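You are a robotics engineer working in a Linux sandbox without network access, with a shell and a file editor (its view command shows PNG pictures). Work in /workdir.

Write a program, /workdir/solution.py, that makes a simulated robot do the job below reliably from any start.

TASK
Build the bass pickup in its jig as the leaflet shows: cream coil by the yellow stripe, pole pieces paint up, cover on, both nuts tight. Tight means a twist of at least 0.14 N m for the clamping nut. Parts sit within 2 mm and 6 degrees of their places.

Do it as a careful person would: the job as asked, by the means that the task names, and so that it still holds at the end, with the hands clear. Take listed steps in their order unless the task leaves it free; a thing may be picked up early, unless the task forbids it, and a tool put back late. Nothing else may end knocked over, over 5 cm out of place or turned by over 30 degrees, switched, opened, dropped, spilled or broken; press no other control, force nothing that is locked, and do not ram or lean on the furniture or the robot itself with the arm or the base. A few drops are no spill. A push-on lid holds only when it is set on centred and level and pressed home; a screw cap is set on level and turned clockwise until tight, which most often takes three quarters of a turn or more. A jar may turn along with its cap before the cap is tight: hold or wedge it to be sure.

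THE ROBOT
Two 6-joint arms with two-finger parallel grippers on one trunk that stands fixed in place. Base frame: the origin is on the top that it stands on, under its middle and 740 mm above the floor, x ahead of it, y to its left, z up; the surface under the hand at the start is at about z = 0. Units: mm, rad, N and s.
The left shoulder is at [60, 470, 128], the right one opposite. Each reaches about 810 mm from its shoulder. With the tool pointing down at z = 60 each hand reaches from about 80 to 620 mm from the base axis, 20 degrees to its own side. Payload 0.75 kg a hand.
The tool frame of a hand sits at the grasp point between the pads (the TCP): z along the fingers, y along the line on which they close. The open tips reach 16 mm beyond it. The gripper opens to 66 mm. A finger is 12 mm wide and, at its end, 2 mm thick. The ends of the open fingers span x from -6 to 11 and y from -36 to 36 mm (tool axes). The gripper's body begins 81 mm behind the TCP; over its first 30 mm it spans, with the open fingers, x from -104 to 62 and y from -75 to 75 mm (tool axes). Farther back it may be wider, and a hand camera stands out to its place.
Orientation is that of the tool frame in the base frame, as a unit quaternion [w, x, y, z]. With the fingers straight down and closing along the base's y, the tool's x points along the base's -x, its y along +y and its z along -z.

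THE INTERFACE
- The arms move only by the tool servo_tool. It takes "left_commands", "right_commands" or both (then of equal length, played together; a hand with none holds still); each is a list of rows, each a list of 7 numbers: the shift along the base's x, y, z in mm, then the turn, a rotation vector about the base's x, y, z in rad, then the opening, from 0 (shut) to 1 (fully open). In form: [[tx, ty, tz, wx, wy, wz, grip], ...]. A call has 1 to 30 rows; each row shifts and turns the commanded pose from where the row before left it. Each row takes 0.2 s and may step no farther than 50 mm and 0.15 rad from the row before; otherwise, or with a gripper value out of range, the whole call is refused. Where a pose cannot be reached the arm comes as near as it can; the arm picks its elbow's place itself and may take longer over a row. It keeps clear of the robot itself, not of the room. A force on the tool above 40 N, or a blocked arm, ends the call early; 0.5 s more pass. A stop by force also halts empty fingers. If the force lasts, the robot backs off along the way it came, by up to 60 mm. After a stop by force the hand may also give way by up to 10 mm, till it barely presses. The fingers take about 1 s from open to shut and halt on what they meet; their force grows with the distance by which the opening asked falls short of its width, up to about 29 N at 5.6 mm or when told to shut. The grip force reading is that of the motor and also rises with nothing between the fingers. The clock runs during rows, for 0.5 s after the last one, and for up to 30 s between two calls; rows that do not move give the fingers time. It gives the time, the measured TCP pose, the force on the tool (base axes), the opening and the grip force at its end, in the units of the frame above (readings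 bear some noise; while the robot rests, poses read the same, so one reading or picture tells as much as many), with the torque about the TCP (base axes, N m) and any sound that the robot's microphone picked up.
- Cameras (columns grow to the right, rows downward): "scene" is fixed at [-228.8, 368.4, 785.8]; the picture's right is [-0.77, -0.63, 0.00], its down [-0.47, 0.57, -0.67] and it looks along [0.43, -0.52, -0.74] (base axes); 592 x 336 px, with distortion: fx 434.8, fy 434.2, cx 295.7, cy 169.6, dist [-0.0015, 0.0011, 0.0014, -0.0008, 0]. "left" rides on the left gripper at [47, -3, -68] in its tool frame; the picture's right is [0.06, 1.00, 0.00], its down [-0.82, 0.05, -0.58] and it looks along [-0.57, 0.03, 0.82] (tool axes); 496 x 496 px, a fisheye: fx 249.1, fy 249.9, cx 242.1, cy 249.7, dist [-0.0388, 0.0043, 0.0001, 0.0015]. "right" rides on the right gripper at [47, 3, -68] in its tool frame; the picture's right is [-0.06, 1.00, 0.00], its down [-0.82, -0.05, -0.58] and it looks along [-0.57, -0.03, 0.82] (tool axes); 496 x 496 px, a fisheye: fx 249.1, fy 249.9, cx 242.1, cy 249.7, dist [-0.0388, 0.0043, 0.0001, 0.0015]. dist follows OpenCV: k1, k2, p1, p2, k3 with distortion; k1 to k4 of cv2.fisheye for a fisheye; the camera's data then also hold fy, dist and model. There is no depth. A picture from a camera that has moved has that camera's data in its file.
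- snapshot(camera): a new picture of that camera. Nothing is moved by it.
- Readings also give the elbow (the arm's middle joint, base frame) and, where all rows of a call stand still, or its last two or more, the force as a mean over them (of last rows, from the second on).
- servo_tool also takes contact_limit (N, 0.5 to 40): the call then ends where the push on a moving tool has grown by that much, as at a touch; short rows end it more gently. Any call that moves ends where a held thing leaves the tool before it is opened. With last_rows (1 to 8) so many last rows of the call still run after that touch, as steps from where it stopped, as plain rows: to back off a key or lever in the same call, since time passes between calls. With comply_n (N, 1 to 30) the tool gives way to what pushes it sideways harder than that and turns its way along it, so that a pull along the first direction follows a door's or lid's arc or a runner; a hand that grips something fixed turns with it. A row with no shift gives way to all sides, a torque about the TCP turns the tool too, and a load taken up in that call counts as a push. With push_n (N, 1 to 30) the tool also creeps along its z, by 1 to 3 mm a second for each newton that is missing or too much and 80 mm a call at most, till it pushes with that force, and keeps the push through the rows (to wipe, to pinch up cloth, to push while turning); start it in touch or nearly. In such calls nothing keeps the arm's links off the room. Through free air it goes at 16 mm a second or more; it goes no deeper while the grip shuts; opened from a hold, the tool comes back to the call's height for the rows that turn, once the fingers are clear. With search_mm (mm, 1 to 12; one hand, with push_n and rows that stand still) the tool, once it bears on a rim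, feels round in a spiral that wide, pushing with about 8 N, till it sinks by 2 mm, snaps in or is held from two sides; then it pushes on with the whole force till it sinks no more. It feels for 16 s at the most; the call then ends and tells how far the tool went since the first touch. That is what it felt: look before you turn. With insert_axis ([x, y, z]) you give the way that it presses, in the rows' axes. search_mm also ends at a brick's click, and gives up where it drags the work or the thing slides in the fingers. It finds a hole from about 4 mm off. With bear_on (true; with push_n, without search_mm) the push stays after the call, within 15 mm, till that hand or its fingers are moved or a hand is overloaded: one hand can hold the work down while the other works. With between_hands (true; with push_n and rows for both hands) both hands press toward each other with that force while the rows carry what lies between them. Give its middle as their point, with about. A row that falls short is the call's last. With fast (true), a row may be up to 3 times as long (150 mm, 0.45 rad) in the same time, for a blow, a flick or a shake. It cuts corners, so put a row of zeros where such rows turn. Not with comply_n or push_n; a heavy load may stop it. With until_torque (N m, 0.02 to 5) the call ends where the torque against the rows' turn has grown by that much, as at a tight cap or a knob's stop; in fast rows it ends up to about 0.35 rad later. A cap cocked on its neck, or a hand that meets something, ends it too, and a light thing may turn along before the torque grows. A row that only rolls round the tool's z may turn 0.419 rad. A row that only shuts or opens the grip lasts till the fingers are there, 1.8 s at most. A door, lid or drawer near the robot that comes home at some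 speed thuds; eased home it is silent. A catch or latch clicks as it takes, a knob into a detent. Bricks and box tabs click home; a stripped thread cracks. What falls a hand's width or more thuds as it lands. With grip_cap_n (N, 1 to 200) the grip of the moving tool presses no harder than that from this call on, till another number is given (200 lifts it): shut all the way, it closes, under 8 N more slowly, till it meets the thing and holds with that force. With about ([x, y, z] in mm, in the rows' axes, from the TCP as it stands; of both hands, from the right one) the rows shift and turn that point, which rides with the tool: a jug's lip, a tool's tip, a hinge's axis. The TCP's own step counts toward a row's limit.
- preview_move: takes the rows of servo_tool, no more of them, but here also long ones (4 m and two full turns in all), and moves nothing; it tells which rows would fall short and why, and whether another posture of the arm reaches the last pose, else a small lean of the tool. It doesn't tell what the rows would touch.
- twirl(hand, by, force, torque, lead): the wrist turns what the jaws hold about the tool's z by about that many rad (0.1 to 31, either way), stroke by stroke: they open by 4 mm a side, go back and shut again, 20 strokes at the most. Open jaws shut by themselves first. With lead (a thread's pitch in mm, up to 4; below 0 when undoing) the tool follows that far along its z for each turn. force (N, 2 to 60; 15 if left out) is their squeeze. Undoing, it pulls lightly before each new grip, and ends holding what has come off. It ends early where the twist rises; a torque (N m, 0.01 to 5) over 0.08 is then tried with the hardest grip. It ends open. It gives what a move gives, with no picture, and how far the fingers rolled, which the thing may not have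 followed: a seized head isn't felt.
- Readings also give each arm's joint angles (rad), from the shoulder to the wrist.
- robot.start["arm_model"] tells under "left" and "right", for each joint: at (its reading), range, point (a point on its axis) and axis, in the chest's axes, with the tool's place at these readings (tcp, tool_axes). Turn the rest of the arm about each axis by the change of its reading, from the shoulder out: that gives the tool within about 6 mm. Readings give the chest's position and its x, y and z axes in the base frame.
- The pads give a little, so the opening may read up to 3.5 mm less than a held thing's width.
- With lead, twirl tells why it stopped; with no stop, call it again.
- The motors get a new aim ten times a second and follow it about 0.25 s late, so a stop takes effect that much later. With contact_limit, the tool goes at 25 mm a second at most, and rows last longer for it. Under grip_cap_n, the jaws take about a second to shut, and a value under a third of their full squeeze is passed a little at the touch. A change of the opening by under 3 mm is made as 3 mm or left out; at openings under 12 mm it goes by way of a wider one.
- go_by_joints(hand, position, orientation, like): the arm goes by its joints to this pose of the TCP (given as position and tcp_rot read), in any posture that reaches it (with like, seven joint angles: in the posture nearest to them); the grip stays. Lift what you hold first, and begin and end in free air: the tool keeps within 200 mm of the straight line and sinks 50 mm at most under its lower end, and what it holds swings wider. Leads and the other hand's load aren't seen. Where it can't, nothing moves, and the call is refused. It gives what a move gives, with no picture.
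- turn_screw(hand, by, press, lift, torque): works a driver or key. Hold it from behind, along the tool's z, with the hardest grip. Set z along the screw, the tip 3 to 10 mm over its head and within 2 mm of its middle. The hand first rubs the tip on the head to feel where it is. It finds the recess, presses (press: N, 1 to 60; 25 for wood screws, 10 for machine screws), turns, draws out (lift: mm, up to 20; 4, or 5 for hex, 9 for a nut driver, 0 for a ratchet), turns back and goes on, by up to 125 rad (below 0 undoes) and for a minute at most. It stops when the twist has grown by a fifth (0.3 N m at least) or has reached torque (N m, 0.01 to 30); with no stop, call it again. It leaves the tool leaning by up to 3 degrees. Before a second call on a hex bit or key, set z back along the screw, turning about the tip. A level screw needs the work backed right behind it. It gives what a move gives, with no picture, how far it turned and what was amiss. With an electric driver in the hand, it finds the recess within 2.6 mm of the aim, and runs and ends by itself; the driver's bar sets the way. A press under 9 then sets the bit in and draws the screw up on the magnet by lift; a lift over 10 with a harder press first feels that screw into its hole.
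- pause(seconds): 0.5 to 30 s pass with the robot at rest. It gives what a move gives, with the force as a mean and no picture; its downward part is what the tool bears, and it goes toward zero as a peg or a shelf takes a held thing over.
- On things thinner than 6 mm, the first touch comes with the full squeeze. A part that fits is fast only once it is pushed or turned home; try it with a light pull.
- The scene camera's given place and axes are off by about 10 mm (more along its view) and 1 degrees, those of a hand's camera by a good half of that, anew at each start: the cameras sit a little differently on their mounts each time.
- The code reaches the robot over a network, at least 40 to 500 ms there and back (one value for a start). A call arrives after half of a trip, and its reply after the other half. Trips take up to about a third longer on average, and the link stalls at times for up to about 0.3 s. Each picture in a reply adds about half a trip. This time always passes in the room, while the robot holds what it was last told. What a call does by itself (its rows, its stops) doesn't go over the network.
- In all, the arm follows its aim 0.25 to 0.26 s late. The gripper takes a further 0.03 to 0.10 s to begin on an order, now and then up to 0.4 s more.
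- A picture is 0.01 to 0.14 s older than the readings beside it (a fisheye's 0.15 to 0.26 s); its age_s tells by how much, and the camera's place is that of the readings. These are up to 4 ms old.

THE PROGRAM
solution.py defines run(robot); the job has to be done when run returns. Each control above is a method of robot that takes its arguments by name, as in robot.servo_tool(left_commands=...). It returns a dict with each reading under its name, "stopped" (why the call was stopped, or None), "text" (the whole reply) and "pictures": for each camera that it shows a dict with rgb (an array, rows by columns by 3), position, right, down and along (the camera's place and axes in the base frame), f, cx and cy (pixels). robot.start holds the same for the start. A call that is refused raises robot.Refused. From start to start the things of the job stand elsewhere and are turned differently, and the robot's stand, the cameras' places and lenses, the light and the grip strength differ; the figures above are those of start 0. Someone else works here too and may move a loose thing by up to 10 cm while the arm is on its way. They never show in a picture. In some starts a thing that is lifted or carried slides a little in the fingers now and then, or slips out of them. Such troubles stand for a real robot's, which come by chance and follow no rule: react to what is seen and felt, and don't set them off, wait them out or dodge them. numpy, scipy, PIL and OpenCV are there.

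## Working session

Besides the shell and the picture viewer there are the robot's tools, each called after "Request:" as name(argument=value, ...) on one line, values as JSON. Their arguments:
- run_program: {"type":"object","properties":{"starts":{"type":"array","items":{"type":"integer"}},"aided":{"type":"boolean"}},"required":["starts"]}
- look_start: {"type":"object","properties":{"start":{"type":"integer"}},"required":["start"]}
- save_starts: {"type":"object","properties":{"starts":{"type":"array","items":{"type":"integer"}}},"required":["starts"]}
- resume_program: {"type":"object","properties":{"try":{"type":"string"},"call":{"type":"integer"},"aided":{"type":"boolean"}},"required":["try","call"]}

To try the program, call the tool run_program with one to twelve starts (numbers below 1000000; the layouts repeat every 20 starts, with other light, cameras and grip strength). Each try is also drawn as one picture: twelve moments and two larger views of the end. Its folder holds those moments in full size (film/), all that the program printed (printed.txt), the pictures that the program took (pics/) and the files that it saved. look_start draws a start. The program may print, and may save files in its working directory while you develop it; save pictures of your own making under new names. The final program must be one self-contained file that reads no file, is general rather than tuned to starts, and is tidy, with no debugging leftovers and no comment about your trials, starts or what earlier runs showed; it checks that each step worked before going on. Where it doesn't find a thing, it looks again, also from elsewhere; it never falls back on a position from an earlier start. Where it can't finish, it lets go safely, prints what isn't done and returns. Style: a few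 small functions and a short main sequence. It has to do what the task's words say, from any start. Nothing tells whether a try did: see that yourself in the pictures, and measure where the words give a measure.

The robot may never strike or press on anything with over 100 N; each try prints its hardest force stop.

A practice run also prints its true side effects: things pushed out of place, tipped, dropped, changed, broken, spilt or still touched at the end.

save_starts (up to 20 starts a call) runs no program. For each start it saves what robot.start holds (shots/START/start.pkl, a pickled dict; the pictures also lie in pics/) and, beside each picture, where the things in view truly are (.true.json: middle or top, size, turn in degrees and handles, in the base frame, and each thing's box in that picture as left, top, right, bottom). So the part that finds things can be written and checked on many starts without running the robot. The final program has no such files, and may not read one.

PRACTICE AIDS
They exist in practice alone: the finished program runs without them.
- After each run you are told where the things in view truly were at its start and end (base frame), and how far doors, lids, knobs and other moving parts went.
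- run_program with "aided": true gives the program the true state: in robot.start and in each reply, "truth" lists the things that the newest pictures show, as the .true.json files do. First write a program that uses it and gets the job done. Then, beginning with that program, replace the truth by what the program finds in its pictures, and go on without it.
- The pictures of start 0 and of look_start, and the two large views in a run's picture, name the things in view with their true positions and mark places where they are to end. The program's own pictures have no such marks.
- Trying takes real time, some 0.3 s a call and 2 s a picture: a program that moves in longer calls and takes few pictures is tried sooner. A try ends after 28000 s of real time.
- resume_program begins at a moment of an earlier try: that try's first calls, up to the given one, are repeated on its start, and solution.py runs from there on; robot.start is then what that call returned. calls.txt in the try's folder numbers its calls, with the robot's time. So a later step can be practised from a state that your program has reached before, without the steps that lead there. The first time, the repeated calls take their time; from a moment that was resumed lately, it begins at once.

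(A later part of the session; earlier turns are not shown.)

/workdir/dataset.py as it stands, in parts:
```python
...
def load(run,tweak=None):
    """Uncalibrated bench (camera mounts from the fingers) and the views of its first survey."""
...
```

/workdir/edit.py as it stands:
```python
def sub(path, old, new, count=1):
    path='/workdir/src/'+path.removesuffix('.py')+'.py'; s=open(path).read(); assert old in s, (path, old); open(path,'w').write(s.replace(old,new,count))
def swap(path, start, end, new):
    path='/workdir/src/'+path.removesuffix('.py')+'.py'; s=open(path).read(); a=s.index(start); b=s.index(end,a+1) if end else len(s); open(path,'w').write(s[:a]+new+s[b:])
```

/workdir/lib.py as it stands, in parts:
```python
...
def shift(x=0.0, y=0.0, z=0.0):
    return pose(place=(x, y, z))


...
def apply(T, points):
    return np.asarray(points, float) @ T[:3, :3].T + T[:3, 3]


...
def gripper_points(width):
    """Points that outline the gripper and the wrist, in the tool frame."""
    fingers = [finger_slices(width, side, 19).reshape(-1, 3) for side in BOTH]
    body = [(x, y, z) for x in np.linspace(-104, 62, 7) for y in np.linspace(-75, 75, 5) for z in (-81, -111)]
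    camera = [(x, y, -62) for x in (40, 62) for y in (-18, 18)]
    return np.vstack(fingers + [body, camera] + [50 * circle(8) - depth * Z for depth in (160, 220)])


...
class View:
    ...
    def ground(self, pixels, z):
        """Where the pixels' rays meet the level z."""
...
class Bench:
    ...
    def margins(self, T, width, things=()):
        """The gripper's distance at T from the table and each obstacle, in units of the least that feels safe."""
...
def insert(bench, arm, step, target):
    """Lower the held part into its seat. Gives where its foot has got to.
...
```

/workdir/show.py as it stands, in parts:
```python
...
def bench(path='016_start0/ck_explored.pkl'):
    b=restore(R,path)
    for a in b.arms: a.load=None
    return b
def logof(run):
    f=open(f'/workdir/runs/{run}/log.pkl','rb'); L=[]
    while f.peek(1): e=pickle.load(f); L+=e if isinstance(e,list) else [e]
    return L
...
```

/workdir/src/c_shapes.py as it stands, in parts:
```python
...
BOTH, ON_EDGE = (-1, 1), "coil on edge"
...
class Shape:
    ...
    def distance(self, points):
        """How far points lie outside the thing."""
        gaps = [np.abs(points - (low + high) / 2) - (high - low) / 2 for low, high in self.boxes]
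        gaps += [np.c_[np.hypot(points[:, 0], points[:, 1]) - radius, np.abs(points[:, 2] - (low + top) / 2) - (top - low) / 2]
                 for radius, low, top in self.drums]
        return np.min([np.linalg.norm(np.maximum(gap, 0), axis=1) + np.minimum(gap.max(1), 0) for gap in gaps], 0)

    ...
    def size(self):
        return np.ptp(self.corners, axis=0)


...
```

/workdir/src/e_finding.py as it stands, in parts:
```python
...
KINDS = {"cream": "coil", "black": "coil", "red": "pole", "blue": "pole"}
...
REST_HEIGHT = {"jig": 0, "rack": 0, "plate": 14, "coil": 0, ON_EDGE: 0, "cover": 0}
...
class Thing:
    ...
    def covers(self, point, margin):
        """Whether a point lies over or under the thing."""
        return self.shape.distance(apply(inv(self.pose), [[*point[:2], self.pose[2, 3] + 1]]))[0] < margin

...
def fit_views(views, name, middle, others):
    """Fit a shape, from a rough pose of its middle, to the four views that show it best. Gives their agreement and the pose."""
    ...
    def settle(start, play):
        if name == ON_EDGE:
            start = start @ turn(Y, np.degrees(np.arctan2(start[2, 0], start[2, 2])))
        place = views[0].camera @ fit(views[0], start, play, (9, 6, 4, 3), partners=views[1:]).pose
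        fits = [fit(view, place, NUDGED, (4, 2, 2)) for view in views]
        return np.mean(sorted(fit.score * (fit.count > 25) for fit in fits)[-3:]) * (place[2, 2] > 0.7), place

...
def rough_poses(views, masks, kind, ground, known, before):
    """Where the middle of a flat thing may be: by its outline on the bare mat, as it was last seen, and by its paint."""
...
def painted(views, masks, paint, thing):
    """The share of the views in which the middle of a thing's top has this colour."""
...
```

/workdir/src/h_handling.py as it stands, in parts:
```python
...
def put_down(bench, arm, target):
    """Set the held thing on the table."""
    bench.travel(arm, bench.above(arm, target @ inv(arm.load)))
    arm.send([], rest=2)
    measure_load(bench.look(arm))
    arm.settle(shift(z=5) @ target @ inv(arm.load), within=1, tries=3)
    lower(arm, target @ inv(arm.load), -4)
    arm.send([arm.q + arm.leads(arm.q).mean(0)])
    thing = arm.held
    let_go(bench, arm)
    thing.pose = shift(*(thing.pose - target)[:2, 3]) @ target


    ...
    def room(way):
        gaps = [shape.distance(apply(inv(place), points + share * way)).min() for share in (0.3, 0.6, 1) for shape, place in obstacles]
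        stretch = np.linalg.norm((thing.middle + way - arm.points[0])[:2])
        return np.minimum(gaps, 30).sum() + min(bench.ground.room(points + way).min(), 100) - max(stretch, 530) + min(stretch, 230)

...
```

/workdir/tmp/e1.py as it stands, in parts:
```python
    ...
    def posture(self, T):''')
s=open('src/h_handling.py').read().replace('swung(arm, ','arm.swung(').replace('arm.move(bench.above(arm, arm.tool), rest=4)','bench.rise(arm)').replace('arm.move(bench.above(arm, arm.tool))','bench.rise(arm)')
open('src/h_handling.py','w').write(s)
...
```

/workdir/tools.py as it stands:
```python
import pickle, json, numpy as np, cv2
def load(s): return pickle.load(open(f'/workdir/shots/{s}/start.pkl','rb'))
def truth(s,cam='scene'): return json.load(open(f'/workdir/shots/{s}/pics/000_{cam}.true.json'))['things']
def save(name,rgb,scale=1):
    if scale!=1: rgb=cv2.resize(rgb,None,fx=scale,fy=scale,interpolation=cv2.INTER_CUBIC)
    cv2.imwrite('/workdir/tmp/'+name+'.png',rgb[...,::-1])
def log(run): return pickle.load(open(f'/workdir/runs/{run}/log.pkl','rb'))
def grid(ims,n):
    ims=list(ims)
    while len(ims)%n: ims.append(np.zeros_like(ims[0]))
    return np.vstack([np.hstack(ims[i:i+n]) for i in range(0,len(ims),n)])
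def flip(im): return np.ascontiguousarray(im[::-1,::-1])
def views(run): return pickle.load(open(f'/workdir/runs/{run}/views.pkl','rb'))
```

```bash
cd /workdir && sed -n 297,420p src/e_finding.py | cut -c1-160; cat src/g_plans.py src/i_main.py; cat dev_main.py | head -80
```

```text
    cells = np.unique(np.round(seeds / 15), axis=0, return_index=True)[1]
    if len(cells) == 0:
        return []
    states = np.c_[seeds[random.choice(cells, 120)], random.uniform(0, 180, 120), np.zeros((120, 2))]
    for step in range(24):
        spread = np.array([20, 20, 8, 40, 5, 8]) * 0.88 ** step
        tries = states[:, None] + spread * random.normal(size=(len(states), 24, 6)) * (np.arange(24) > 0)[:, None]
        tries = np.clip(tries.reshape(-1, 6), [-999, -999, half[2], -999, -30, -45], [999, 999, 60, 999, 30, 45])
        turns = Rotation.from_euler("ZXY", tries[:, 3:], degrees=True).as_matrix()
        points = tries[:, None, :3] + probes @ turns.transpose(0, 2, 1)
        scores = np.mean([view.sample(view.project(apply(inv(view.camera), points)), maps[view]) for view in views], 0) @ weights
        scores -= 0.001 * np.abs(tries[:, 4:]).sum(1)
        best = scores.reshape(-1, 24).argmax(1) + 24 * np.arange(len(states))
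        best = best[np.argsort(-scores[best])][:max(len(best) * 4 // 5, 30)]
        states = tries[best]
    fresh = [all(np.linalg.norm(state[:2] - other[:2]) > 6 for other in states[:index]) for index, state in enumerate(states)]
    return [pose(turns[index], tries[index, :3]) for index in best[fresh][:4]]


def fit_views(views, name, middle, others):
    """Fit a shape, from a rough pose of its middle, to the four views that show it best. Gives their agreement and the pose."""
    def shown(view):
        points = apply(inv(view.camera) @ middle, shape.points)
        return view.sample(view.project(points), view.usable).mean() ** 2 / np.linalg.norm(points.mean(0))

    def fit(view, place, *options, partners=()):
        to_camera = inv(view.camera)
        return view.fit(shape, to_camera @ place, *options, [(other.shape, to_camera @ other.pose) for other in others], partners)

    def settle(start, play):
        if name == ON_EDGE:
            start = start @ turn(Y, np.degrees(np.arctan2(start[2, 0], start[2, 2])))
        place = views[0].camera @ fit(views[0], start, play, (9, 6, 4, 3), partners=views[1:]).pose
        fits = [fit(view, place, NUDGED, (4, 2, 2)) for view in views]
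        return np.mean(sorted(fit.score * (fit.count > 25) for fit in fits)[-3:]) * (place[2, 2] > 0.7), place

    shape, height = SHAPES[name], REST_HEIGHT[name]
    views, foot = sorted(views, key=shown, reverse=True)[:4], middle @ shift(z=-shape.size[2] / 2)
    flat, place = settle(levelled(foot, height), [8, 8, 0.05, 0.001, 0.001, 0.2])
    play = play_of(name, turn(X, 10))
    best = max((settle(start, play) for start in (foot, levelled(foot, foot[2, 3]))), key=lambda choice: choice[0])
    nudges = [nudge for way in BOTH for nudge in (shift(y=10 * way), shift(y=19 * way), shift(z=7 * way), turn(Y, 15 * way))]
    for nudge in nudges * 2:
        if 0.3 < best[0] < 0.9 and flat < 0.8:
            best = max(best, settle(best[1] @ nudge, play), key=lambda choice: choice[0])
    if apply(best[1], shape.corners)[:, 2].max() < shape.size[2] + 2.5:
        best = best[0], levelled(best[1], 0)
    return max(best, (flat + 0.12, levelled(place, height)), key=lambda choice: choice[0])


def rough_poses(views, masks, kind, ground, known, before):
    """Where the middle of a flat thing may be: by its outline on the bare mat, as it was last seen, and by its paint."""
    name, middles = KINDS.get(kind, kind), []
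    sights = [sight for view in views for sight in sight_flat(view, name, masks[view]["any"], [8, 8, 2, 0.02, 0.02, 0.2])]
    for view, _, fit in sorted(sights, key=lambda sight: np.linalg.norm(sight.fit.pose[:3, 3]) / sight.fit.score ** 4):
        middle = view.camera @ fit.pose @ shift(z=SHAPES[name].size[2] / 2)
        if all(np.linalg.norm(middle - other) > 15 for other in middles):
            middles.append(middle)
            yield middle
    yield from (thing.pose @ shift(z=thing.shape.size[2] / 2) for thing in before if thing.kind == kind)
    paints = {view: masks[view][kind] | masks[view]["copper"] & (name == "coil") for view in views}
    yield from cover_paint(views, paints, name, ground, known)


def painted(views, masks, paint, thing):
    """The share of the views in which the middle of a thing's top has this colour."""
    face = apply(thing.pose, [(0, y, thing.shape.size[2]) for y in (-19, 0, 19)])
    shares = [[view.sample(view.project(apply(inv(view.camera), face)), mask).mean() for mask in (masks[view][paint], view.usable)]
              for view in views]
    coloured, usable = np.sum(shares, 0)
    return coloured / (usable + 0.1)


def spot_flat(views, masks, kind, ground, known, before):
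    """The rack, the baseplate, a coil or the cover, however it lies: a list of one, or of none."""
    name, best, found = KINDS.get(kind, kind), 0.66, []
    for form, paint in [(name, kind)] + [(ON_EDGE, "copper")] * (name == "coil"):
        for middle in rough_poses(views, masks, kind, ground, known, before):
            score, place = fit_views(views, form, middle, known)
            thing = Thing(kind, place, form)
            inside = any(other.shape.distance(apply(inv(other.pose), [thing.middle]))[0] < -1 for other in known)
            log("   flat", kind, form, score, painted(views, masks, paint, thing), place[:3, 3], place)
            if score > best and painted(views, masks, paint, thing) > 0.2 and not inside:
                best, found = score, [thing]
            if best > 0.85:
                break
        if found:
            break
    return found


class Ground:
    """A map of what stands ahead of the robot and is too big to be a part: the leaflet and the mat's rim."""

    CELL, CORNER, SIZE = 4.0, np.array([180, -700]), (150, 350)

    def __init__(self):
        self.cells = np.c_[np.argwhere(np.ones(self.SIZE)) * self.CELL + self.CORNER, np.zeros(np.prod(self.SIZE))]
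        self.open, self.distance = self.cells[:, 0] < 200, np.full(self.SIZE, 999.0)

    def add(self, views, masks, things):
        for view in views:
            seen = apply(inv(view.camera), self.cells)
            bare = cv2.morphologyEx(np.uint8(view.usable & ~masks[view]["any"] & (view.tints()[2] > -0.8)),
                                    cv2.MORPH_OPEN, np.ones((7, 7), np.uint8))
            shown = view.sample(view.project(seen).reshape(*self.SIZE, 2), bare).ravel() > 0.9
            self.open |= shown & (np.linalg.norm(seen, axis=1) < 600)
        for thing in things:
            self.open |= thing.shape.distance(apply(inv(thing.pose), self.cells + thing.pose[2, 3] * Z)) < 14
        taken = cv2.morphologyEx(np.uint8(~self.open).reshape(self.SIZE), cv2.MORPH_OPEN,
                                 cv2.getStructuringElement(cv2.MORPH_ELLIPSE, (15, 15)))
        labels = cv2.connectedComponents(taken)[1]
        taken &= np.isin(labels, labels[-1])
        self.distance = self.CELL * (cv2.distanceTransform(1 - taken, cv2.DIST_L2, 5) - cv2.distanceTransform(taken, cv2.DIST_L2, 5))

    def room(self, points):
        """How far points lie from those things, which lean back as the leaflet does."""
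        feet = points[:, :2] - 0.45 * points[:, 2:] * [1, 0]
        index = np.int32(np.round((feet - self.CORNER) / self.CELL))
        inside = np.clip(index, 0, np.subtract(self.SIZE, 1))
        return self.distance[inside[:, 0], inside[:, 1]] + self.CELL * np.maximum(-index[:, 0], 0)


# ------------------------------------------------------------- choosing grips

SPARE = (15, 12, 7)  # by how much the fingers open wider than a thing, as there is room
LET_GO, PAD_MIDDLE = 7, 3
DETOUR = 20  # the cost of setting a part down and taking it anew
# How high over a flat thing's underside the fingertips go, each with a cost.
TIP_HEIGHTS = {"plate": {-4: 0, -2: 15}, "cover": {7: 0, 13: 8}, "coil": {3: 0, 7: 8}, ON_EDGE: {10: 0}}
LEANS = (0, 15, -15, 22, -22, 30, -30)
BY_PINS = 40  # the cost of taking the baseplate by a pair of its pins, as is needed where it lies on the mat
# For each angle between the tool and a round thing's axis: the height of the grip and how far the tips go past it.
ROUND_GRIPS = {"pole": {0: (17, 3.5), 10: (17, 3), 20: (17, 2.5), 30: (17, 2),
                        40: (10, 0.3), 70: (10, 2), 90: (11, 3), 110: (11, 2), 135: (11, 0.3)},
               "nut": {0: (25, 5), 15: (25, 4), 45: (25, 4), 70: (25, 5), 90: (25, 6), 110: (24, 5), 135: (22, 4)}}

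Move = collections.namedtuple("Move", "cost arm grip source target")
NO_MOVE = Move(np.inf, None, None, None, None)


def fingertips(depth=0):
    """The tool pointing down, the middle of its fingertips so far below the origin."""
    return DOWN @ shift(-PAD_MIDDLE, 0, depth - 16)


def grips(name, angles):
    """Tool poses in a thing's frame at these angles to its axis, each with a cost for leaning and for being off centre."""
    if name not in ROUND:
        holds = [(cost + abs(along) / 2, along, height, lean) for height, cost in TIP_HEIGHTS[name].items()
                 for lean in LEANS for along in (0, 20, -20)]
        holds += [(BY_PINS, PIN_Y if lean < 0 else -PIN_Y, PLATE_TOP, lean) for lean in LEANS if name == "plate"]
        return [(cost + (lean / 10) ** 2, shift(0, along, height + abs(lean) / 12) @ turn(X, lean) @ turn(Z, 90) @ fingertips())
                for cost, along, height, lean in holds]
    across = [((angle / 10) ** 2 if angle < 35 else 2 * (angle in (70, 110)),
               shift(z=height) @ turn(Y, -angle) @ turn(Z, flip) @ fingertips(depth))
              for angle, (height, depth) in ROUND_GRIPS[name].items() if angles[0] <= angle <= angles[1]
              for flip in (0, 180)[:1 + (angle > 0)]]
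    end_to_end = [(8 + abs(lean) / 5, shift(z=SHAPES[name].size[2] / 2) @ turn(Z, lean) @ turn(Y, -90) @ turn(Z, flip) @ fingertips(2))
                  for flip in (90, 270) for lean in (0, 20, -20)]
    return across + end_to_end * (angles[1] >= 90)


def by_pins(thing, grip):
    return thing.name == "plate" and abs(apply(grip, [PAD_MIDDLE, 0, 16])[1]) > PIN_Y - 10


def span(thing, grip):
    """A thing's width between the fingers."""
    if by_pins(thing, grip):
        return 2 * (COIL_X + PIN_RADIUS)
    return np.ptp(apply(inv(grip), thing.shape.corners)[:, 1])


def opening_for(thing, grip, spare=SPARE[-1]):
    return min(span(thing, grip) + spare, FULL_OPENING)


def spun(thing, place, angles):
    """A thing's pose turned about the vertical through its middle."""
    middle = apply(place, thing.shape.size * Z / 2)
    return [shift(*middle) @ turn(Z, angle) @ shift(*-middle) @ place for angle in angles]


def alike(thing, place):
    """The poses that can't be told from this one."""
    angles = (0, 180) if thing.name not in ROUND else range(0, 360, 15) if abs(place[2, 2]) > 0.7 else (0,)
    return [place @ turn(Z, angle) for angle in angles]


def easiest(bench, arm, thing, places, grip):
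    """Of these places of a thing, the one at which the grip is least awkward, with its cost."""
    others, best = [other for other in bench.things if other is not thing], (np.inf, None)
    reaches = [np.linalg.norm(apply(place @ grip, -200 * Z)[:2] - arm.points[0, :2]) for place in places]
    for place, reach in zip(places, reaches):
        far = (max(reach - 490, 0) / 20) ** 2 + (max(230 - reach, 0) / 20) ** 2
        if reach > 600 or far > best[0]:
            continue
        margins = bench.margins(place @ grip, opening_for(thing, grip), others)
        cost = far + np.sum(np.maximum(3 - margins[1:], 0) ** 2) + (1 + (place @ grip)[0, 0]) / 10
        cost += 10 * sum(np.linalg.norm(between(place @ grip, T) / [15, 15, 200, 0.4, 0.4, 0.6]) < 1 for T in bench.mishaps)
        q = arm.posture(place @ grip) if margins[0] > -0.2 and margins[1:].min() > 0.4 and cost < best[0] else None
        if q is not None:
            cost += np.sum(np.square([max(0.6 - q[4], 0) * 6, max(abs(q[5]) - 2.5, 0) * 3, q[5] / 4]))
            if cost < best[0] and bench.open_to(arm, q):
                best = cost, place
    return best


def best_move(bench, thing, sources, targets, angles):
    """The least awkward way to take a thing at one of the sources and put it at one of the targets."""
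    best = NO_MOVE
    for cost, grip in sorted(grips(thing.name, angles), key=lambda option: option[0]):
        for arm in bench.arms if cost < best.cost else ():
            taking, source = easiest(bench, arm, thing, sources, grip)
            if cost + taking < best.cost:
                putting, target = easiest(bench, arm, thing, targets, grip)
                best = min(best, Move(cost + taking + putting, arm, grip, source, target), key=lambda move: move.cost)
    return best


def free_spots(bench, thing, near):
    """Places on the table with room for a thing, those closest to near first."""
    spots = np.array([(x, y, 5.0) for x in range(130, 420, 40) for y in range(-320, 321, 40)])
    obstacles = bench.bodies + [(other.shape, other.pose) for other in bench.things if other is not thing]
    room = np.min([bench.ground.room(spots) - 20] + [shape.distance(apply(inv(place), spots)) for shape, place in obstacles], 0)
    spots = spots[room > thing.shape.size.max() / 2 + 25]
    return [shift(x, y) for x, y, _ in sorted(spots, key=lambda spot: np.linalg.norm(spot - near))]


def next_move(bench, thing, seat):
    """A part's move into its seat, or else to a free spot and an attitude from which it gets there more easily."""
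    sources, seats = alike(thing, shift(z=max(-thing.bottom, 0)) @ thing.pose), alike(thing, seat)
    seating = (0, 0 if thing.name == "nut" else 30)
    spots = free_spots(bench, thing, (seat[:3, 3] + thing.middle) / 2)[:24]
    if thing.name == ON_EDGE:
        tipping = [T for spot in spots[:6] for T in spun(thing, spot @ shift(z=4.3) @ turn(Y, 46), range(0, 360, 30))]
        return best_move(bench, thing, sources, tipping, seating)
    best = best_move(bench, thing, sources, seats, seating) if thing.upright else NO_MOVE
    righting = (0, 30) if thing.upright or thing.name not in ROUND else (35, 50)
    to_stand, to_lie = (best_move(bench, thing, sources, sources, angles).cost / 2 for angles in (righting, (60, 135)))
    for spot in spots:
        if DETOUR + min(to_stand, to_lie) >= best.cost:
            break
        standing = spun(thing, spot, range(0, 360, 15))
        onward = DETOUR + best_move(bench, thing, standing, seats, seating).cost
        if onward + to_stand < best.cost:
            first = best_move(bench, thing, sources, standing, righting)
            best = min(best, first._replace(cost=first.cost + onward), key=lambda move: move.cost)
        if onward + to_lie + DETOUR < best.cost and thing.name in ROUND and not thing.upright:
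            second = best_move(bench, thing, spun(thing, spot @ lying(thing.name, 0), range(0, 360, 30)), standing, righting)
            first = best_move(bench, thing, sources, [second.source], (60, 135)) if second.arm else second
            best = min(best, first._replace(cost=first.cost + second.cost + onward + DETOUR), key=lambda move: move.cost)
    return best


# ------------------------------------------------------------- the whole job


def open_jobs(bench):
    """What is still to do, in the leaflet's order. The nuts are tightened once both are on."""
    def built(step):
        return any(thing.done and Thing(step.kind, bench.jig.pose @ step.seat).same(thing) for thing in bench.things)

    steps = make_steps()
    return ([(build, step) for step in steps if not built(step)]
            + [(tighten, step) for step in steps[:-3:-1] if not built(step) or step.seat[1, 3] in bench.studs])


def title(action, step):
    return f"{'tighten' if action is tighten else 'fit'} a {step.kind} {KINDS.get(step.kind, '')}".strip()


def recover(bench, step):
    """After a mishap: empty the hand and look round the spot; everywhere, if the part is missing or mishaps go on."""
    unload(bench, bench.working)
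    bench.inspect(bench.working.tool[:3, 3], 130)
    if len(bench.mishaps) > 3 or sum(thing.kind == step.kind for thing in bench.things) < COUNTS.get(step.kind, 1):
        bench.search(SLANTS[len(bench.mishaps) - 1])


def attempt(bench, action, step):
    """Try one job, and keep count of the mishaps in a row."""
    try:
        if bench.mishaps:
            recover(bench, step)
        action(bench, step)
        bench.mishaps = []
    except SETBACKS as trouble:
        print(f"Mishap on trying to {title(action, step)}:", trouble)
        log("TROUBLE", trouble)
        bench.mishaps.append(bench.goal)


def begin(bench):
    """Survey the table, in up to three tries. Gives whether that worked."""
    for _ in range(3):
        try:
            bench.explore()
            return True
        except SETBACKS as trouble:
            print("Mishap on surveying the table:", trouble)
    return False


def assemble(bench):
    """Work through the jobs till all are done or one of them keeps failing."""
    for _ in range(80):
        if open_jobs(bench) and len(bench.mishaps) <= len(SLANTS):
            attempt(bench, *open_jobs(bench)[0])


def withdraw(bench):
    """Let go of whatever is held and take both hands away from the work."""
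    for action in (lambda: holding(bench.working) and unload(bench, bench.working), lambda: let_go(bench, bench.working),
                   lambda: bench.park(bench.working)):
        try:
            action()
        except SETBACKS as trouble:
            print("While withdrawing:", trouble)


def run(robot):
    bench = Bench(robot)
    if begin(bench):
        assemble(bench)
    withdraw(bench)
    if open_jobs(bench):
        print("Not done:", ", ".join(title(*job) for job in open_jobs(bench)))
import sys; sys.path.insert(0,'/workdir')
import harness, lib
harness.instrument()
def run(robot):
    lib.run(harness.Proxy(robot))
```

```bash
cd /workdir && grep -n "def gripper_points" -A22 src/c_shapes.py; cat harness.py | head -90; cat > tmp/q1.py <<'E'
import sys; sys.path.insert(0,'/workdir')
from show import *
L=logof('099_start1076')
for i in (73,74,88,89):
    e=L[i]; print(i,{k:(np.round(v,2) if k in('q',) else '') for k,v in e.items() if k!='pic'})
E
python tmp/q1.py
```

```text
163:def gripper_points(width):
164-    """Points that outline the gripper and the wrist, in the tool frame."""
165-    fingers = [finger_slices(width, side, 19).reshape(-1, 3) for side in BOTH]
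166-    body = [(x, y, z) for x in np.linspace(-104, 62, 7) for y in np.linspace(-75, 75, 5) for z in (-81, -111)]
167-    camera = [(x, y, -62) for x in (40, 62) for y in (-18, 18)]
168-    return np.vstack(fingers + [body, camera] + [50 * circle(8) - depth * Z for depth in (160, 220)])
169-
170-
171-def robot_bodies(arms):
172-    """The camera mast and the arms' feet, as (shape, pose)."""
173-    foot, tube, base = Shape(), Shape(), Shape()
174-    foot.drums, tube.drums = [(50, 0, 44), (40, 44, 90)], [(26, 0, 600)]
175-    base.drums = [(104, 0, 22), (68, 0, 190)]
176-    base.boxes = [np.array([[-190, -50, 0], [0, 50, 60]]), np.array([[-80, -98, 0], [80, 98, 80]])]
177-    return [(foot, np.eye(4)), (tube, shift(z=70) @ turn(Y, -16))] + [(base, shift(*arm.points[0, :2])) for arm in arms]
import sys,time,pickle,os,copy; sys.path.insert(0,'/workdir')
import lib
from lib import *
np.set_printoptions(precision=2,suppress=True,linewidth=200)
USUAL={'taken','time','stopped','text','pictures','truth','chest position','chest axes'}
class Proxy:
    def __init__(s,robot,n=0): s.robot=robot; s.start=robot.start; s.Refused=robot.Refused; s.n=n; s.truth=None; s.last=None
    def __getattr__(s,name):
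        f=getattr(s.robot,name)
        def call(**k):
            r=f(**k); s.n+=1; s.truth=r.get('truth',s.truth)
            for key in r:
                if name!='preview_move' and key not in USUAL and not key.startswith(('left_','right_')) and 'joints allow' not in key and 'so far' not in key: log('ODD',s.n,key,str(r[key])[:150])
            if name=='snapshot': s.last=r
            if name=='preview_move' and 'every' not in r['text']: log('PREVIEW',r['text'][:200])
            return r
        return call
def checkpoint(b,name):
    r=b.robot; b.robot=None
    for a in b.arms: a.robot=None
    pickle.dump((b,r.n),open(f'ck_{name}.pkl','wb')); b.robot=r
    for a in b.arms: a.robot=r
    log('checkpoint',name,'call',r.n)
def restore(robot,path):
    b,n=pickle.load(open('/workdir/runs/'+path,'rb')); b.robot=Proxy(robot,n)
    for a in b.arms: a.robot=b.robot
    for a in b.arms: a.clockwise=np.eye(6)[5]*np.sign(a.axes[5]@a.flange[:3,2])
    for t in b.things: t.shape=SHAPES[t.name]
    b.verdicts=getattr(b,"verdicts",{})
    return b
def describe(b): print(' '.join(f"{t.kind}{'' if t.upright else '~'}{t.middle[:2].round().astype(int).tolist()}".replace(' ','') for t in b.things))
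LOG=[]
def keep(b,arm,tag):
    r=b.robot.snapshot(camera=arm.hand); pic=r['pictures'][arm.hand]
    LOG.append(dict(tag=tag,hand=arm.hand,q=arm.q.copy(),width=arm.width,pic=pic,truth=r.get('truth'),errors=arm.errors.copy(),
        grip=arm.load,taken=getattr(arm,'taken',None),held=None if arm.held is None else b.things.index(arm.held),things=[(t.kind,t.pose.copy(),t.done) for t in b.things]))
    pickle.dump(LOG.pop(),open('log.pkl','ab')); keep.n+=1; LINES.append(''); open('log.txt','a').write(f'[{keep.n-1}] '); return View(arm,pic)
keep.n=0
def relive(b,e):
    a=b.arms[e['hand']=='right']; a.q=e['q']; a.width=e['width']; a.errors=e['errors']; a.load=e['grip']; a.taken=e.get('taken'); b.things=[]
    for k,T,d in e['things']: b.things.append(Thing(k,T)); b.things[-1].done=d
    b.jig=b.things[0]; a.held=None if e['held'] is None else b.things[e['held']]
    return a,View(a,e['pic'])
def six(T):
    d=between(np.eye(4),T); return np.r_[d[:3],np.degrees(d[3:])]
def spy():
    def look(b,arm): return keep(b,arm,f'{b.robot.n}')
    Bench.look=look
def truth_line(T,kind=None):
    return ' '.join(f"{t['name'].replace(' ','_')}{np.round(t['centre']).astype(int).tolist()}t{round(t.get('tilt',0))}".replace(' ','') for t in T or [] if 'centre' in t and (kind is None or kind in t['name']))
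def instrument():
    spy(); build,recover,explore,inspect,search=lib.build,lib.recover,Bench.explore,Bench.inspect,Bench.search
    def stock(b): log('STOCK',' '.join(f"{t.kind}{'' if t.upright else '~'}{t.middle.round().astype(int).tolist()}".replace(' ','') for t in b.things if not t.done))
    def b2(b,step):
        build(b,step); checkpoint(b,f"s{sum(t.done for t in b.things)-4}")
    def r2(b,step):
        checkpoint(b,f't{b.robot.n}'); recover(b,step)
    def e2(b): explore(b); stock(b); checkpoint(b,'explored')
    def i2(b,p,r): inspect(b,p,r); stock(b)
    def s2(b,t): search(b,t); stock(b)
    lib.build,lib.recover,Bench.explore,Bench.inspect,Bench.search=b2,r2,e2,i2,s2
73 {'tag': '', 'hand': '', 'q': array([0.39, 0.55, 1.42, 0.12, 1.8 , 0.14]), 'width': '', 'truth': '', 'errors': '', 'grip': '', 'taken': '', 'held': '', 'things': ''}
74 {'tag': '', 'hand': '', 'q': array([ 0.29,  0.27,  1.99,  1.15,  0.91, -2.01]), 'width': '', 'truth': '', 'errors': '', 'grip': '', 'taken': '', 'held': '', 'things': ''}
88 {'tag': '', 'hand': '', 'q': array([0.39, 0.57, 1.38, 0.29, 1.77, 0.39]), 'width': '', 'truth': '', 'errors': '', 'grip': '', 'taken': '', 'held': '', 'things': ''}
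89 {'tag': '', 'hand': '', 'q': array([ 0.29,  0.28,  1.98,  1.13,  0.91, -2.01]), 'width': '', 'truth': '', 'errors': '', 'grip': '', 'taken': '', 'held': '', 'things': ''}
```

```bash
cd /workdir && python show.py 099_start1076 73,74,88 && cp tmp/s.png tmp/s1.png && python show.py 099_start99 30,38,39,95,51,142
```

```text
(no output)
```

View /workdir/tmp/s1.png

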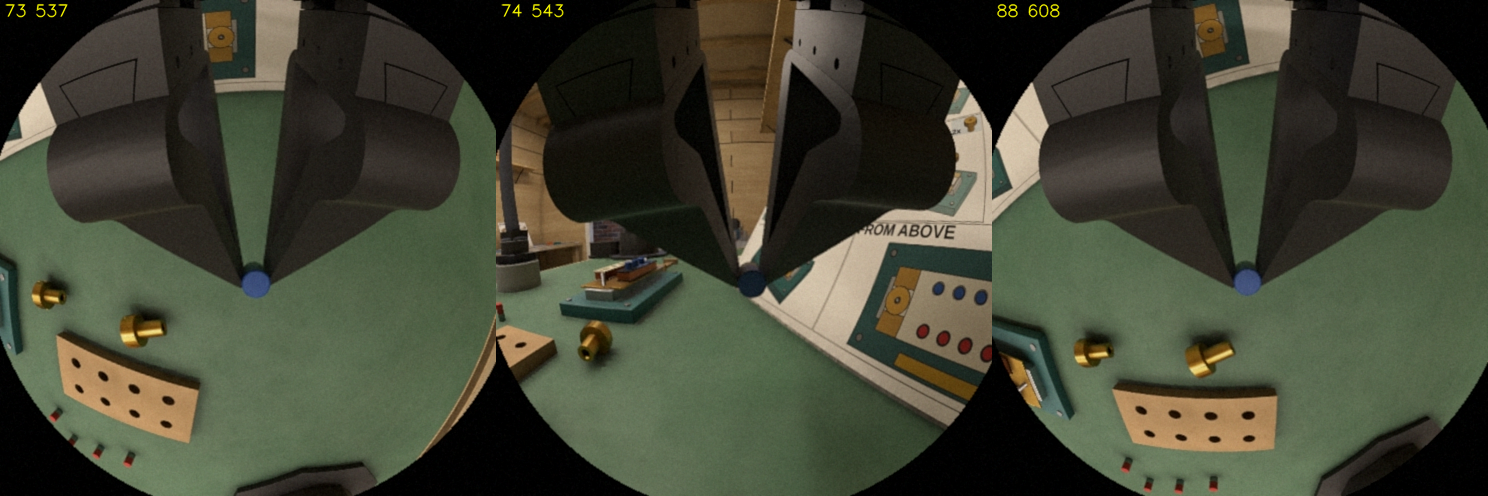

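View /workdir/tmp/s.png

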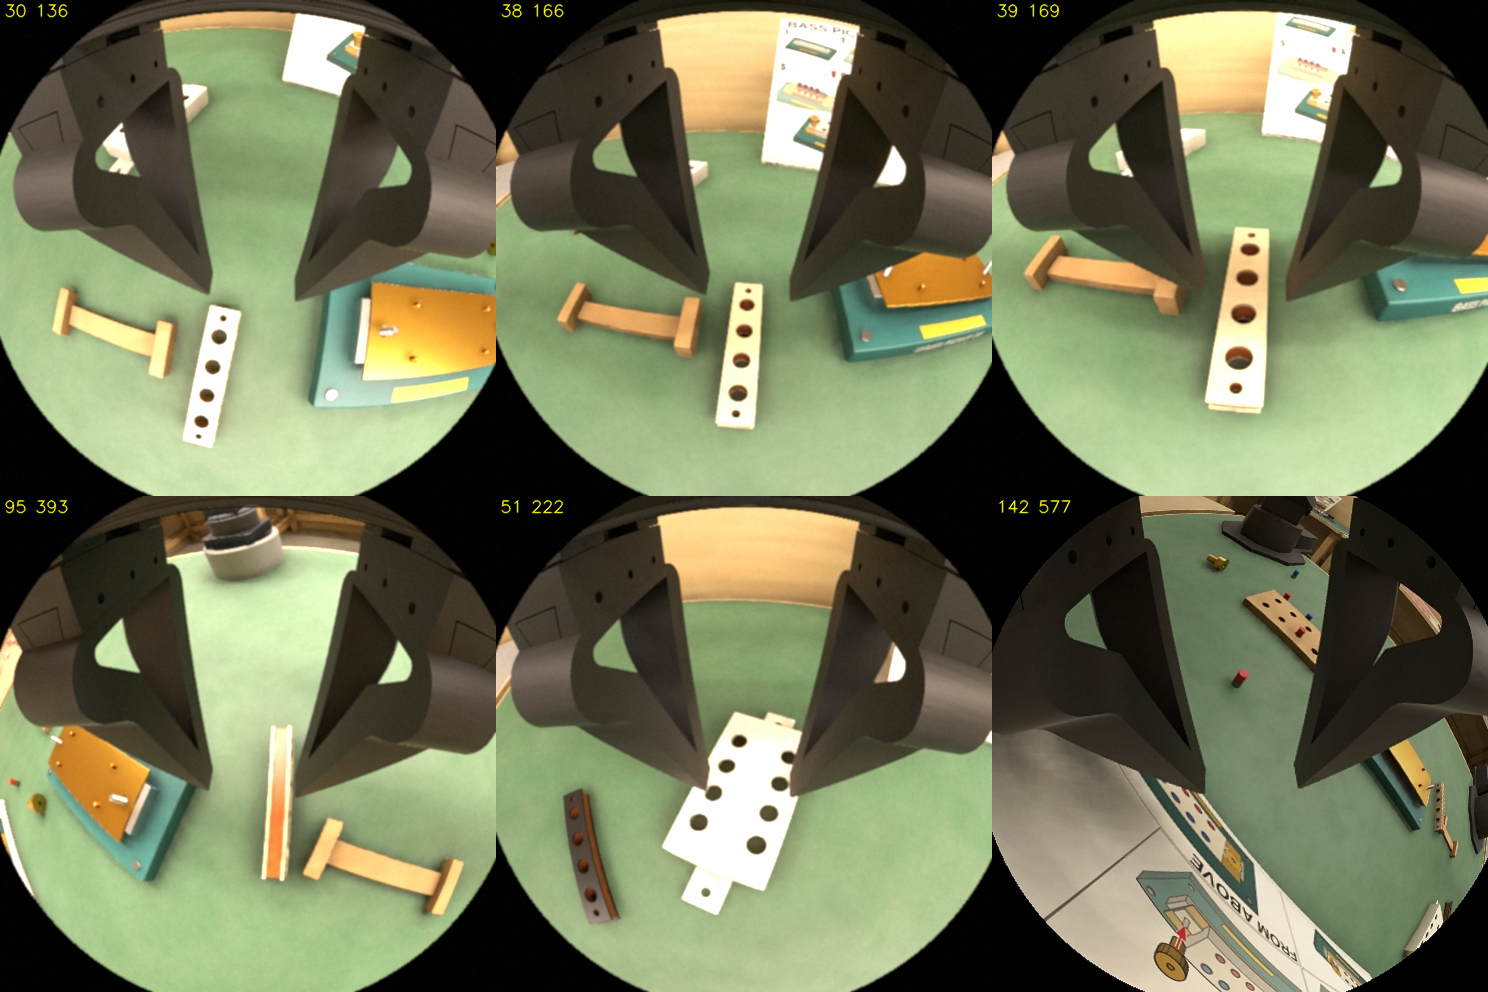

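```bash
cd /workdir && grep -o "flat cream [a-z_ ]* [0-9.]* [0-9.]* \[[^]]*\]\|^STOCK\|TROUBLE.*" runs/099_start99/log.txt | cut -c1-100 | sed -n 1,110p; cat > tmp/q2.py <<'E'
import sys; sys.path.insert(0,'/workdir')
from show import *
for ck in ('t540','t611'):
    b=bench(f'099_start1076/ck_{ck}.pkl'); 
    b,n=pickle.load(open(f'/workdir/runs/099_start1076/ck_{ck}.pkl','rb'))
    a=b.working
    T=shift(370,-320 if ck=='t540' else -280)@np.eye(4)
    G=b.goal; z=(G@a.load)[2,3]; G=shift(z=-z)@G
    P=apply(G,gripper_points(10)); i=np.argsort(P[:,2])[:8]
    print(G, gripper_points(10)[i], P[i], b.margins(G,10))
E
python tmp/q2.py
```

```text
flat cream coil 1.12 0.99 [321.64 141.22   0.  ]
STOCK
TROUBLE the coil is no longer where it was
flat cream coil 1.11 0.98 [269.93 156.54   0.  ]
STOCK
TROUBLE stopped in row 4 (left hand): the held thing left the tool; the commanded pose is now the me
flat cream coil 0.53 0.08 [266.14 154.88   0.  ]
flat cream coil 0.12 0.96 [465.16 232.19   0.  ]
flat cream coil 0.12 0.95 [480.72 257.16   0.  ]
flat cream coil 0.17 0.97 [469.58 265.81  13.32]
flat cream coil on edge 1.12 0.33 [266.04 154.62   0.  ]
STOCK
flat cream coil 0.56 0.0 [266.17 154.63   0.  ]
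flat cream coil 0.54 0.0 [264.99 154.46   0.  ]
flat cream coil 0.46 0.0 [271.04 156.7    0.  ]
flat cream coil 0.69 0.96 [448.75 235.4    0.  ]
flat cream coil 0.62 0.96 [444.44 237.12   0.  ]
STOCK
TROUBLE the coil is no longer where it was
flat cream coil 1.08 0.0 [415.47 361.31   0.  ]
flat cream coil 0.12 0.7 [453.68 241.27   0.  ]
flat cream coil 0.12 0.98 [448.15 268.31   0.  ]
flat cream coil 0.12 0.98 [494.5  255.08   0.  ]
flat cream coil 0.12 0.98 [471.68 260.22   0.  ]
flat cream coil 0.12 0.98 [464.7  261.08   0.  ]
flat cream coil on edge 0.17 0.0 [416.87 363.03   0.  ]
flat cream coil on edge 0.12 0.0 [448.75 235.4    0.  ]
flat cream coil on edge 0.12 0.0 [448.84 269.45   0.  ]
flat cream coil on edge 0.12 0.0 [492.55 254.5    0.  ]
flat cream coil on edge 0.12 0.0 [471.36 259.98   0.  ]
flat cream coil on edge 0.12 0.0 [465.05 260.39   0.  ]
STOCK
flat cream coil 0.88 0.0 [415.52 361.3    0.  ]
flat cream coil 0.58 0.04 [264.46 159.29   7.11]
flat cream coil 0.95 0.98 [ -44.83 -177.82    0.73]
STOCK
TROUBLE the coil is no longer where it was
flat cream coil 0.12 0.0 [ -47.79 -177.58    0.  ]
flat cream coil 0.38 0.96 [ -61.5  -192.09    0.  ]
flat cream coil 0.39 0.81 [ -62.46 -204.72    0.  ]
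flat cream coil 0.41 0.92 [ -62.07 -145.71    0.  ]
flat cream coil 0.4 0.82 [ -62.44 -173.34    0.  ]
flat cream coil on edge 0.12 0.0 [ -49.37 -176.07    0.  ]
flat cream coil on edge 0.85 0.0 [ -57.31 -201.03    0.  ]
flat cream coil on edge 0.85 0.0 [ -57.22 -221.3     0.  ]
flat cream coil on edge 0.89 0.0 [ -57.48 -142.62    0.  ]
flat cream coil on edge 0.87 0.0 [ -57.28 -177.7     0.  ]
STOCK
flat cream coil 0.9 0.0 [414.24 357.43   3.33]
flat cream coil 0.62 0.3 [266.28 154.68   0.  ]
flat cream coil 0.66 0.26 [266.94 150.75   7.82]
flat cream coil 0.12 0.42 [464.02 243.81   0.  ]
flat cream coil 0.12 0.56 [480.89 238.08   0.  ]
STOCK
TROUBLE the coil is no longer where it was
flat cream coil 0.57 0.33 [267.66 151.85   0.  ]
flat cream coil 0.52 0.08 [265.19 154.52   0.  ]
flat cream coil 0.67 0.97 [464.75 233.13   0.  ]
flat cream coil 0.67 0.97 [459.44 243.55   0.  ]
flat cream coil 0.65 0.97 [451.22 236.87   0.  ]
STOCK
flat cream coil 0.92 0.0 [415.37 361.23   0.  ]
flat cream coil 0.73 0.73 [455.26 242.59   2.84]
flat cream coil 0.59 0.31 [262.89 162.19  13.29]
flat cream coil 0.59 0.31 [263.09 162.31  13.78]
flat cream coil 0.98 0.47 [ 533.45 -164.13   49.59]
STOCK
flat cream coil 0.38 0.41 [ 533.55 -165.12    0.  ]
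flat cream coil 0.29 0.98 [ 544.46 -159.57    0.  ]
flat cream coil 0.3 0.68 [ 545.41 -168.68    0.  ]
flat cream coil 0.19 0.91 [554.76 -59.38   0.  ]
flat cream coil 0.2 0.85 [549.13 -69.42   0.  ]
flat cream coil on edge 0.12 0.0 [ 531.63 -164.93    0.  ]
flat cream coil on edge 0.17 0.0 [ 543.83 -159.63   15.28]
flat cream coil on edge 0.17 0.0 [ 546.37 -170.69   29.1 ]
flat cream coil on edge 0.12 0.0 [554.13 -57.44   0.  ]
flat cream coil on edge 0.12 0.0 [547.82 -69.15   0.  ]
STOCK
TROUBLE no cream part is in sight
flat cream coil 0.39 0.83 [ 549.83 -155.18   23.35]
flat cream coil 0.43 0.73 [ 547.16 -164.42    0.  ]
flat cream coil 0.39 0.75 [ 545.59 -164.39   17.16]
flat cream coil 0.5 0.95 [591.66  46.76  43.16]
flat cream coil on edge 0.12 0.0 [ 548.47 -150.6     0.  ]
flat cream coil on edge 0.16 0.0 [ 550.26 -165.57   15.2 ]
flat cream coil on edge 0.12 0.0 [ 543.15 -178.26    0.  ]
flat cream coil on edge 0.56 0.0 [591.09  63.98  32.11]
STOCK
flat cream coil 0.95 0.0 [415.44 361.02   0.  ]
flat cream coil 0.67 0.46 [266.03 154.64   0.  ]
flat cream coil 0.97 0.29 [ 540.64 -158.14   52.62]
STOCK
TROUBLE the coil is no longer where it was
flat cream coil 0.34 0.32 [ 540.93 -157.59    0.  ]
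flat cream coil 0.44 0.41 [ 554.77 -168.01    0.  ]
flat cream coil 0.33 0.72 [ 557.35 -156.27    0.  ]
flat cream coil 0.47 0.69 [596.18  83.98   0.  ]
flat cream coil 0.47 0.95 [597.87  79.5   22.32]
flat cream coil on edge 0.12 0.0 [ 542.08 -156.55    0.  ]
flat cream coil on edge 0.16 0.0 [ 557.37 -167.27   19.7 ]
flat cream coil on edge 0.57 0.0 [ 556.48 -172.24   41.25]
flat cream coil on edge 0.55 0.0 [594.96  90.41  14.57]
flat cream coil on edge 0.52 0.0 [596.03  74.13  26.79]
STOCK
flat cream coil 0.97 0.0 [415.46 361.34   0.  ]
flat cream coil 0.58 0.2 [263.22 161.72  12.34]
flat cream coil 0.57 0.0 [ 561.3  -152.56    0.  ]
flat cream coil 0.61 0.16 [ 556.48 -173.93    0.  ]
flat cream coil 0.39 0.81 [598.8  137.38   0.  ]
flat cream coil on edge 0.77 0.0 [410.45 358.32   0.  ]
[[  -0.74   -0.26   -0.62  383.37]
 [  -0.2     0.97   -0.16 -316.42]
 [   0.64   -0.     -0.77   19.84]
 [   0.      0.      0.      1.  ]] [[-1.5   6.8  16.  ]
 [-1.5   5.   16.  ]
 [-1.5  -5.   16.  ]
 [-1.5  -6.8  16.  ]
 [-3.26  5.49 11.11]
 [-3.26  8.95 11.11]
 [-3.26 -5.49 11.11]
 [-3.26 -8.95 11.11]] [[ 372.89 -312.19    6.55]
 [ 373.36 -313.92    6.55]
 [ 375.94 -323.58    6.55]
 [ 376.41 -325.32    6.55]
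 [ 377.55 -312.29    9.2 ]
 [ 376.65 -308.95    9.2 ]
 [ 380.39 -322.9     9.2 ]
 [ 381.29 -326.24    9.2 ]] [ 1.37  8.06 20.31 21.   27.91 14.78]
[[  -0.77    0.     -0.64  383.73]
 [   0.      1.      0.   -280.  ]
 [   0.64   -0.     -0.77   19.12]
 [   0.      0.      0.      1.  ]] [[-1.5   6.8  16.  ]
 [-1.5   5.   16.  ]
 [-1.5  -5.   16.  ]
 [-1.5  -6.8  16.  ]
 [-3.26  8.95 11.11]
 [-3.26  5.49 11.11]
 [-3.26 -8.95 11.11]
 [-3.26 -5.49 11.11]] [[ 374.63 -273.2     5.87]
 [ 374.63 -275.      5.87]
 [ 374.63 -285.      5.87]
 [ 374.63 -286.8     5.87]
 [ 379.12 -271.05    8.5 ]
 [ 379.12 -274.51    8.5 ]
 [ 379.12 -288.95    8.5 ]
 [ 379.12 -285.49    8.5 ]] [ 1.26  8.56 20.64 21.33 28.22 15.02]
```

```bash
cd /workdir && cat edit.py res.sh && python - <<'E'
from edit import *
swap('src/e_finding.py','def spot_flat(','class Ground:','''def possible(thing, ground, known):
    """Whether a thing can be at its place: on the table, clear of the leaflet, neither floating nor inside another thing."""
    near = [other for other in known if other.covers(thing.middle, thing.shape.size[1] / 2)]
    inside = any(other.shape.distance(apply(inv(other.pose), [thing.middle]))[0] < -1
                 or other.name == "cover" and other.covers(thing.middle, 5) and thing.top < other.top for other in near)
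    return (thing.middle[0] > 0 and ground.room(thing.middle[None])[0] > -10 and not inside
            and thing.bottom < max([REST_HEIGHT[thing.name]] + [other.top for other in near]) + 10)


def spot_flat(views, masks, kind, ground, known, before):
    """The rack, the baseplate, a coil or the cover, however it lies: a list of one, or of none."""
    name, best, found = KINDS.get(kind, kind), 0.66, []
    for form, paint in [(name, kind)] + [(ON_EDGE, "copper")] * (name == "coil"):
        for middle in rough_poses(views, masks, kind, ground, known, before):
            score, place = fit_views(views, form, middle, known)
            thing = Thing(kind, place, form)
            log("   flat", kind, form, score, painted(views, masks, paint, thing), possible(thing, ground, known), place[:3, 3], place)
            if score > best and painted(views, masks, paint, thing) > 0.2 and possible(thing, ground, known):
                best, found = score, [thing]
            if best > 0.85:
                return found
    return found


''')
sub('src/h_handling.py','arm.settle(shift(z=5) @ target @ inv(arm.load), within=1, tries=3)\n    lower','arm.settle(shift(z=12) @ target @ inv(arm.load), within=1, tries=3)\n    lower')
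E
grep -n "def possible" -B3 -A30 src/e_finding.py | tail -8; grep -n "ON_EDGE" src/c_shapes.py; sed -n 100,162p src/c_shapes.py
```

```text
def sub(path, old, new, count=1):
    path='/workdir/src/'+path.removesuffix('.py')+'.py'; s=open(path).read(); assert old in s, (path, old); open(path,'w').write(s.replace(old,new,count))
def swap(path, start, end, new):
    path='/workdir/src/'+path.removesuffix('.py')+'.py'; s=open(path).read(); a=s.index(start); b=s.index(end,a+1) if end else len(s); open(path,'w').write(s[:a]+new+s[b:])
# sh res.sh CHECKPOINT LASTSTEP : go on from a checkpoint till so many parts are built in
cat > /workdir/solution.py <<F
import sys; sys.path.insert(0,'/workdir')
import harness, lib
harness.instrument()
def run(robot):
    b=harness.restore(robot,'$1')
    if '/ck_s' in '$1': b.mishaps=[]
    elif not b.mishaps: b.mishaps=[b.working.tool]
    $3
    while lib.open_jobs(b) and sum(t.done for t in b.things)-3<$2 and len(b.mishaps)<8: lib.attempt(b,*lib.open_jobs(b)[0])
F
5:BOTH, ON_EDGE = (-1, 1), "coil on edge"
101:    shapes = {name: Shape() for name in ("jig", "rack", "stand", "plate", "coil", ON_EDGE, "cover", "pole", "nut")}
    """All shapes stand on z = 0 with their length along y; poles and nuts have their axis along z."""
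    shapes = {name: Shape() for name in ("jig", "rack", "stand", "plate", "coil", ON_EDGE, "cover", "pole", "nut")}
    jig, rack, stand, plate, coil, on_edge, cover, pole, nut = shapes.values()
    jig.block(48.8, 93.6, 15.5)
    jig.block(18.8, 77.5, BLOCK_TOP)
    jig.outline(-47.0, -36.7, -40, 40, 17.4)
    rack.block(35.9, 67.4, 12.2)
    stand.block(8, 40, 4)
    stand.boxes += [np.array([[-18, y, 0], [18, y + 10, 14]]) for y in (-50, 40)]
    plate.block(28.4, 73, PLATE_TOP)
    coil.block(9.1, 46, COIL_TOP)
    cover.block(28.6, 50.1, 19.1)
    cover.boxes.append(np.array([[-11.1, -73.2, 0], [11.1, 73.2, 2]]))
    for y in HOLE_YS:
        coil.ring(0, y, COIL_TOP, 4.65)
    for end in BOTH:
        plate.ring(0, end * STUD_Y, PLATE_TOP, 2.8)
        coil.ring(0, end * PIN_Y, COIL_TOP, 1.95, 8)
        cover.ring(0, end * STUD_Y, 2, 2.76)
        cover.line((-11.1, end * 73.2, 2), (11.1, end * 73.2, 2), 8)
        for side in BOTH:
            jig.ring(side * 39.9, end * 84.7, 17.8, 3.35, 10)
            plate.ring(side * COIL_X, end * PIN_Y, 8.6, PIN_RADIUS, 6)
            cover.line((side * 11.1, end * 50.1, 2), (side * 11.1, end * 73.2, 2), 8)
            for y in (9.5, 28.5):
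                cover.ring(side * COIL_X, end * y, 19.1, 5.1)
            for y in (15, 45):
                rack.ring(side * 16, end * y, 12.2, 5.34, 10)
    on_edge.boxes.append(np.array([[-6, -46, 0], [6, 46, 18]]))
    on_edge.outline(-4, 4, -45, 45, 18)
    pole.drum(4.5, 0, 9.6, 12)
    pole.drum(4.55, 9.6, POLE_LENGTH, 28)
    nut.drum(5.5, 0, 20, 12)
    nut.drum(11.8, 20, NUT_LENGTH, 28)
    for z in (0, NUT_LENGTH):
        nut.ring(0, 0, z, 2.65, 12)
    return shapes


SHAPES = make_shapes()


def finger_edges(width):
    """The sharp edges of both fingers, in the tool frame."""
    fingers = Shape()
    for side in BOTH:
        near, far, far_root, outer, outer_root = (np.array([[7.76, 0, 16], [-1.43, -0.1, 15.9], [-23.5, 6.1, -45.2], [
            8.49, 1.4, 16], [17.9, 22.5, -31.4]]) + width / 2 * Y) * [1, side, 1]
        fingers.line(near, far, 8)
        fingers.line(far, far_root, 24)
        fingers.line(outer, outer_root, 24)
    return fingers


def finger_slices(width, side, count):
    """The corners of one finger's cross-sections from its tip to its root, in the tool frame."""
    depths, far, near, inner, outer = np.array([[-72, -30, 26, 9, 45], [-44, -23.5, 26, 6.1, 31], [
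        -36.7, -20.5, 19, 5.3, 25], [16, -1.5, 8.5, 0, 1.8]]).T
    return np.array([[(np.interp(z, depths, x), side * (width / 2 + np.interp(z, depths, y)), z)
                      for x in (far, near) for y in (inner, outer)] for z in np.linspace(16, -72, count)])


@functools.cacheTraceback (most recent call last):
  File "<stdin>", line 2, in <module>
  File "/workdir/edit.py", line 4, in swap
    path='/workdir/src/'+path.removesuffix('.py')+'.py'; s=open(path).read(); a=s.index(start); b=s.index(end,a+1) if end else len(s); open(path,'w').write(s[:a]+new+s[b:])
                                                           ~~~~^^^^^^
FileNotFoundError: [Errno 2] No such file or directory: '/workdir/src/src/e_finding.py'
```

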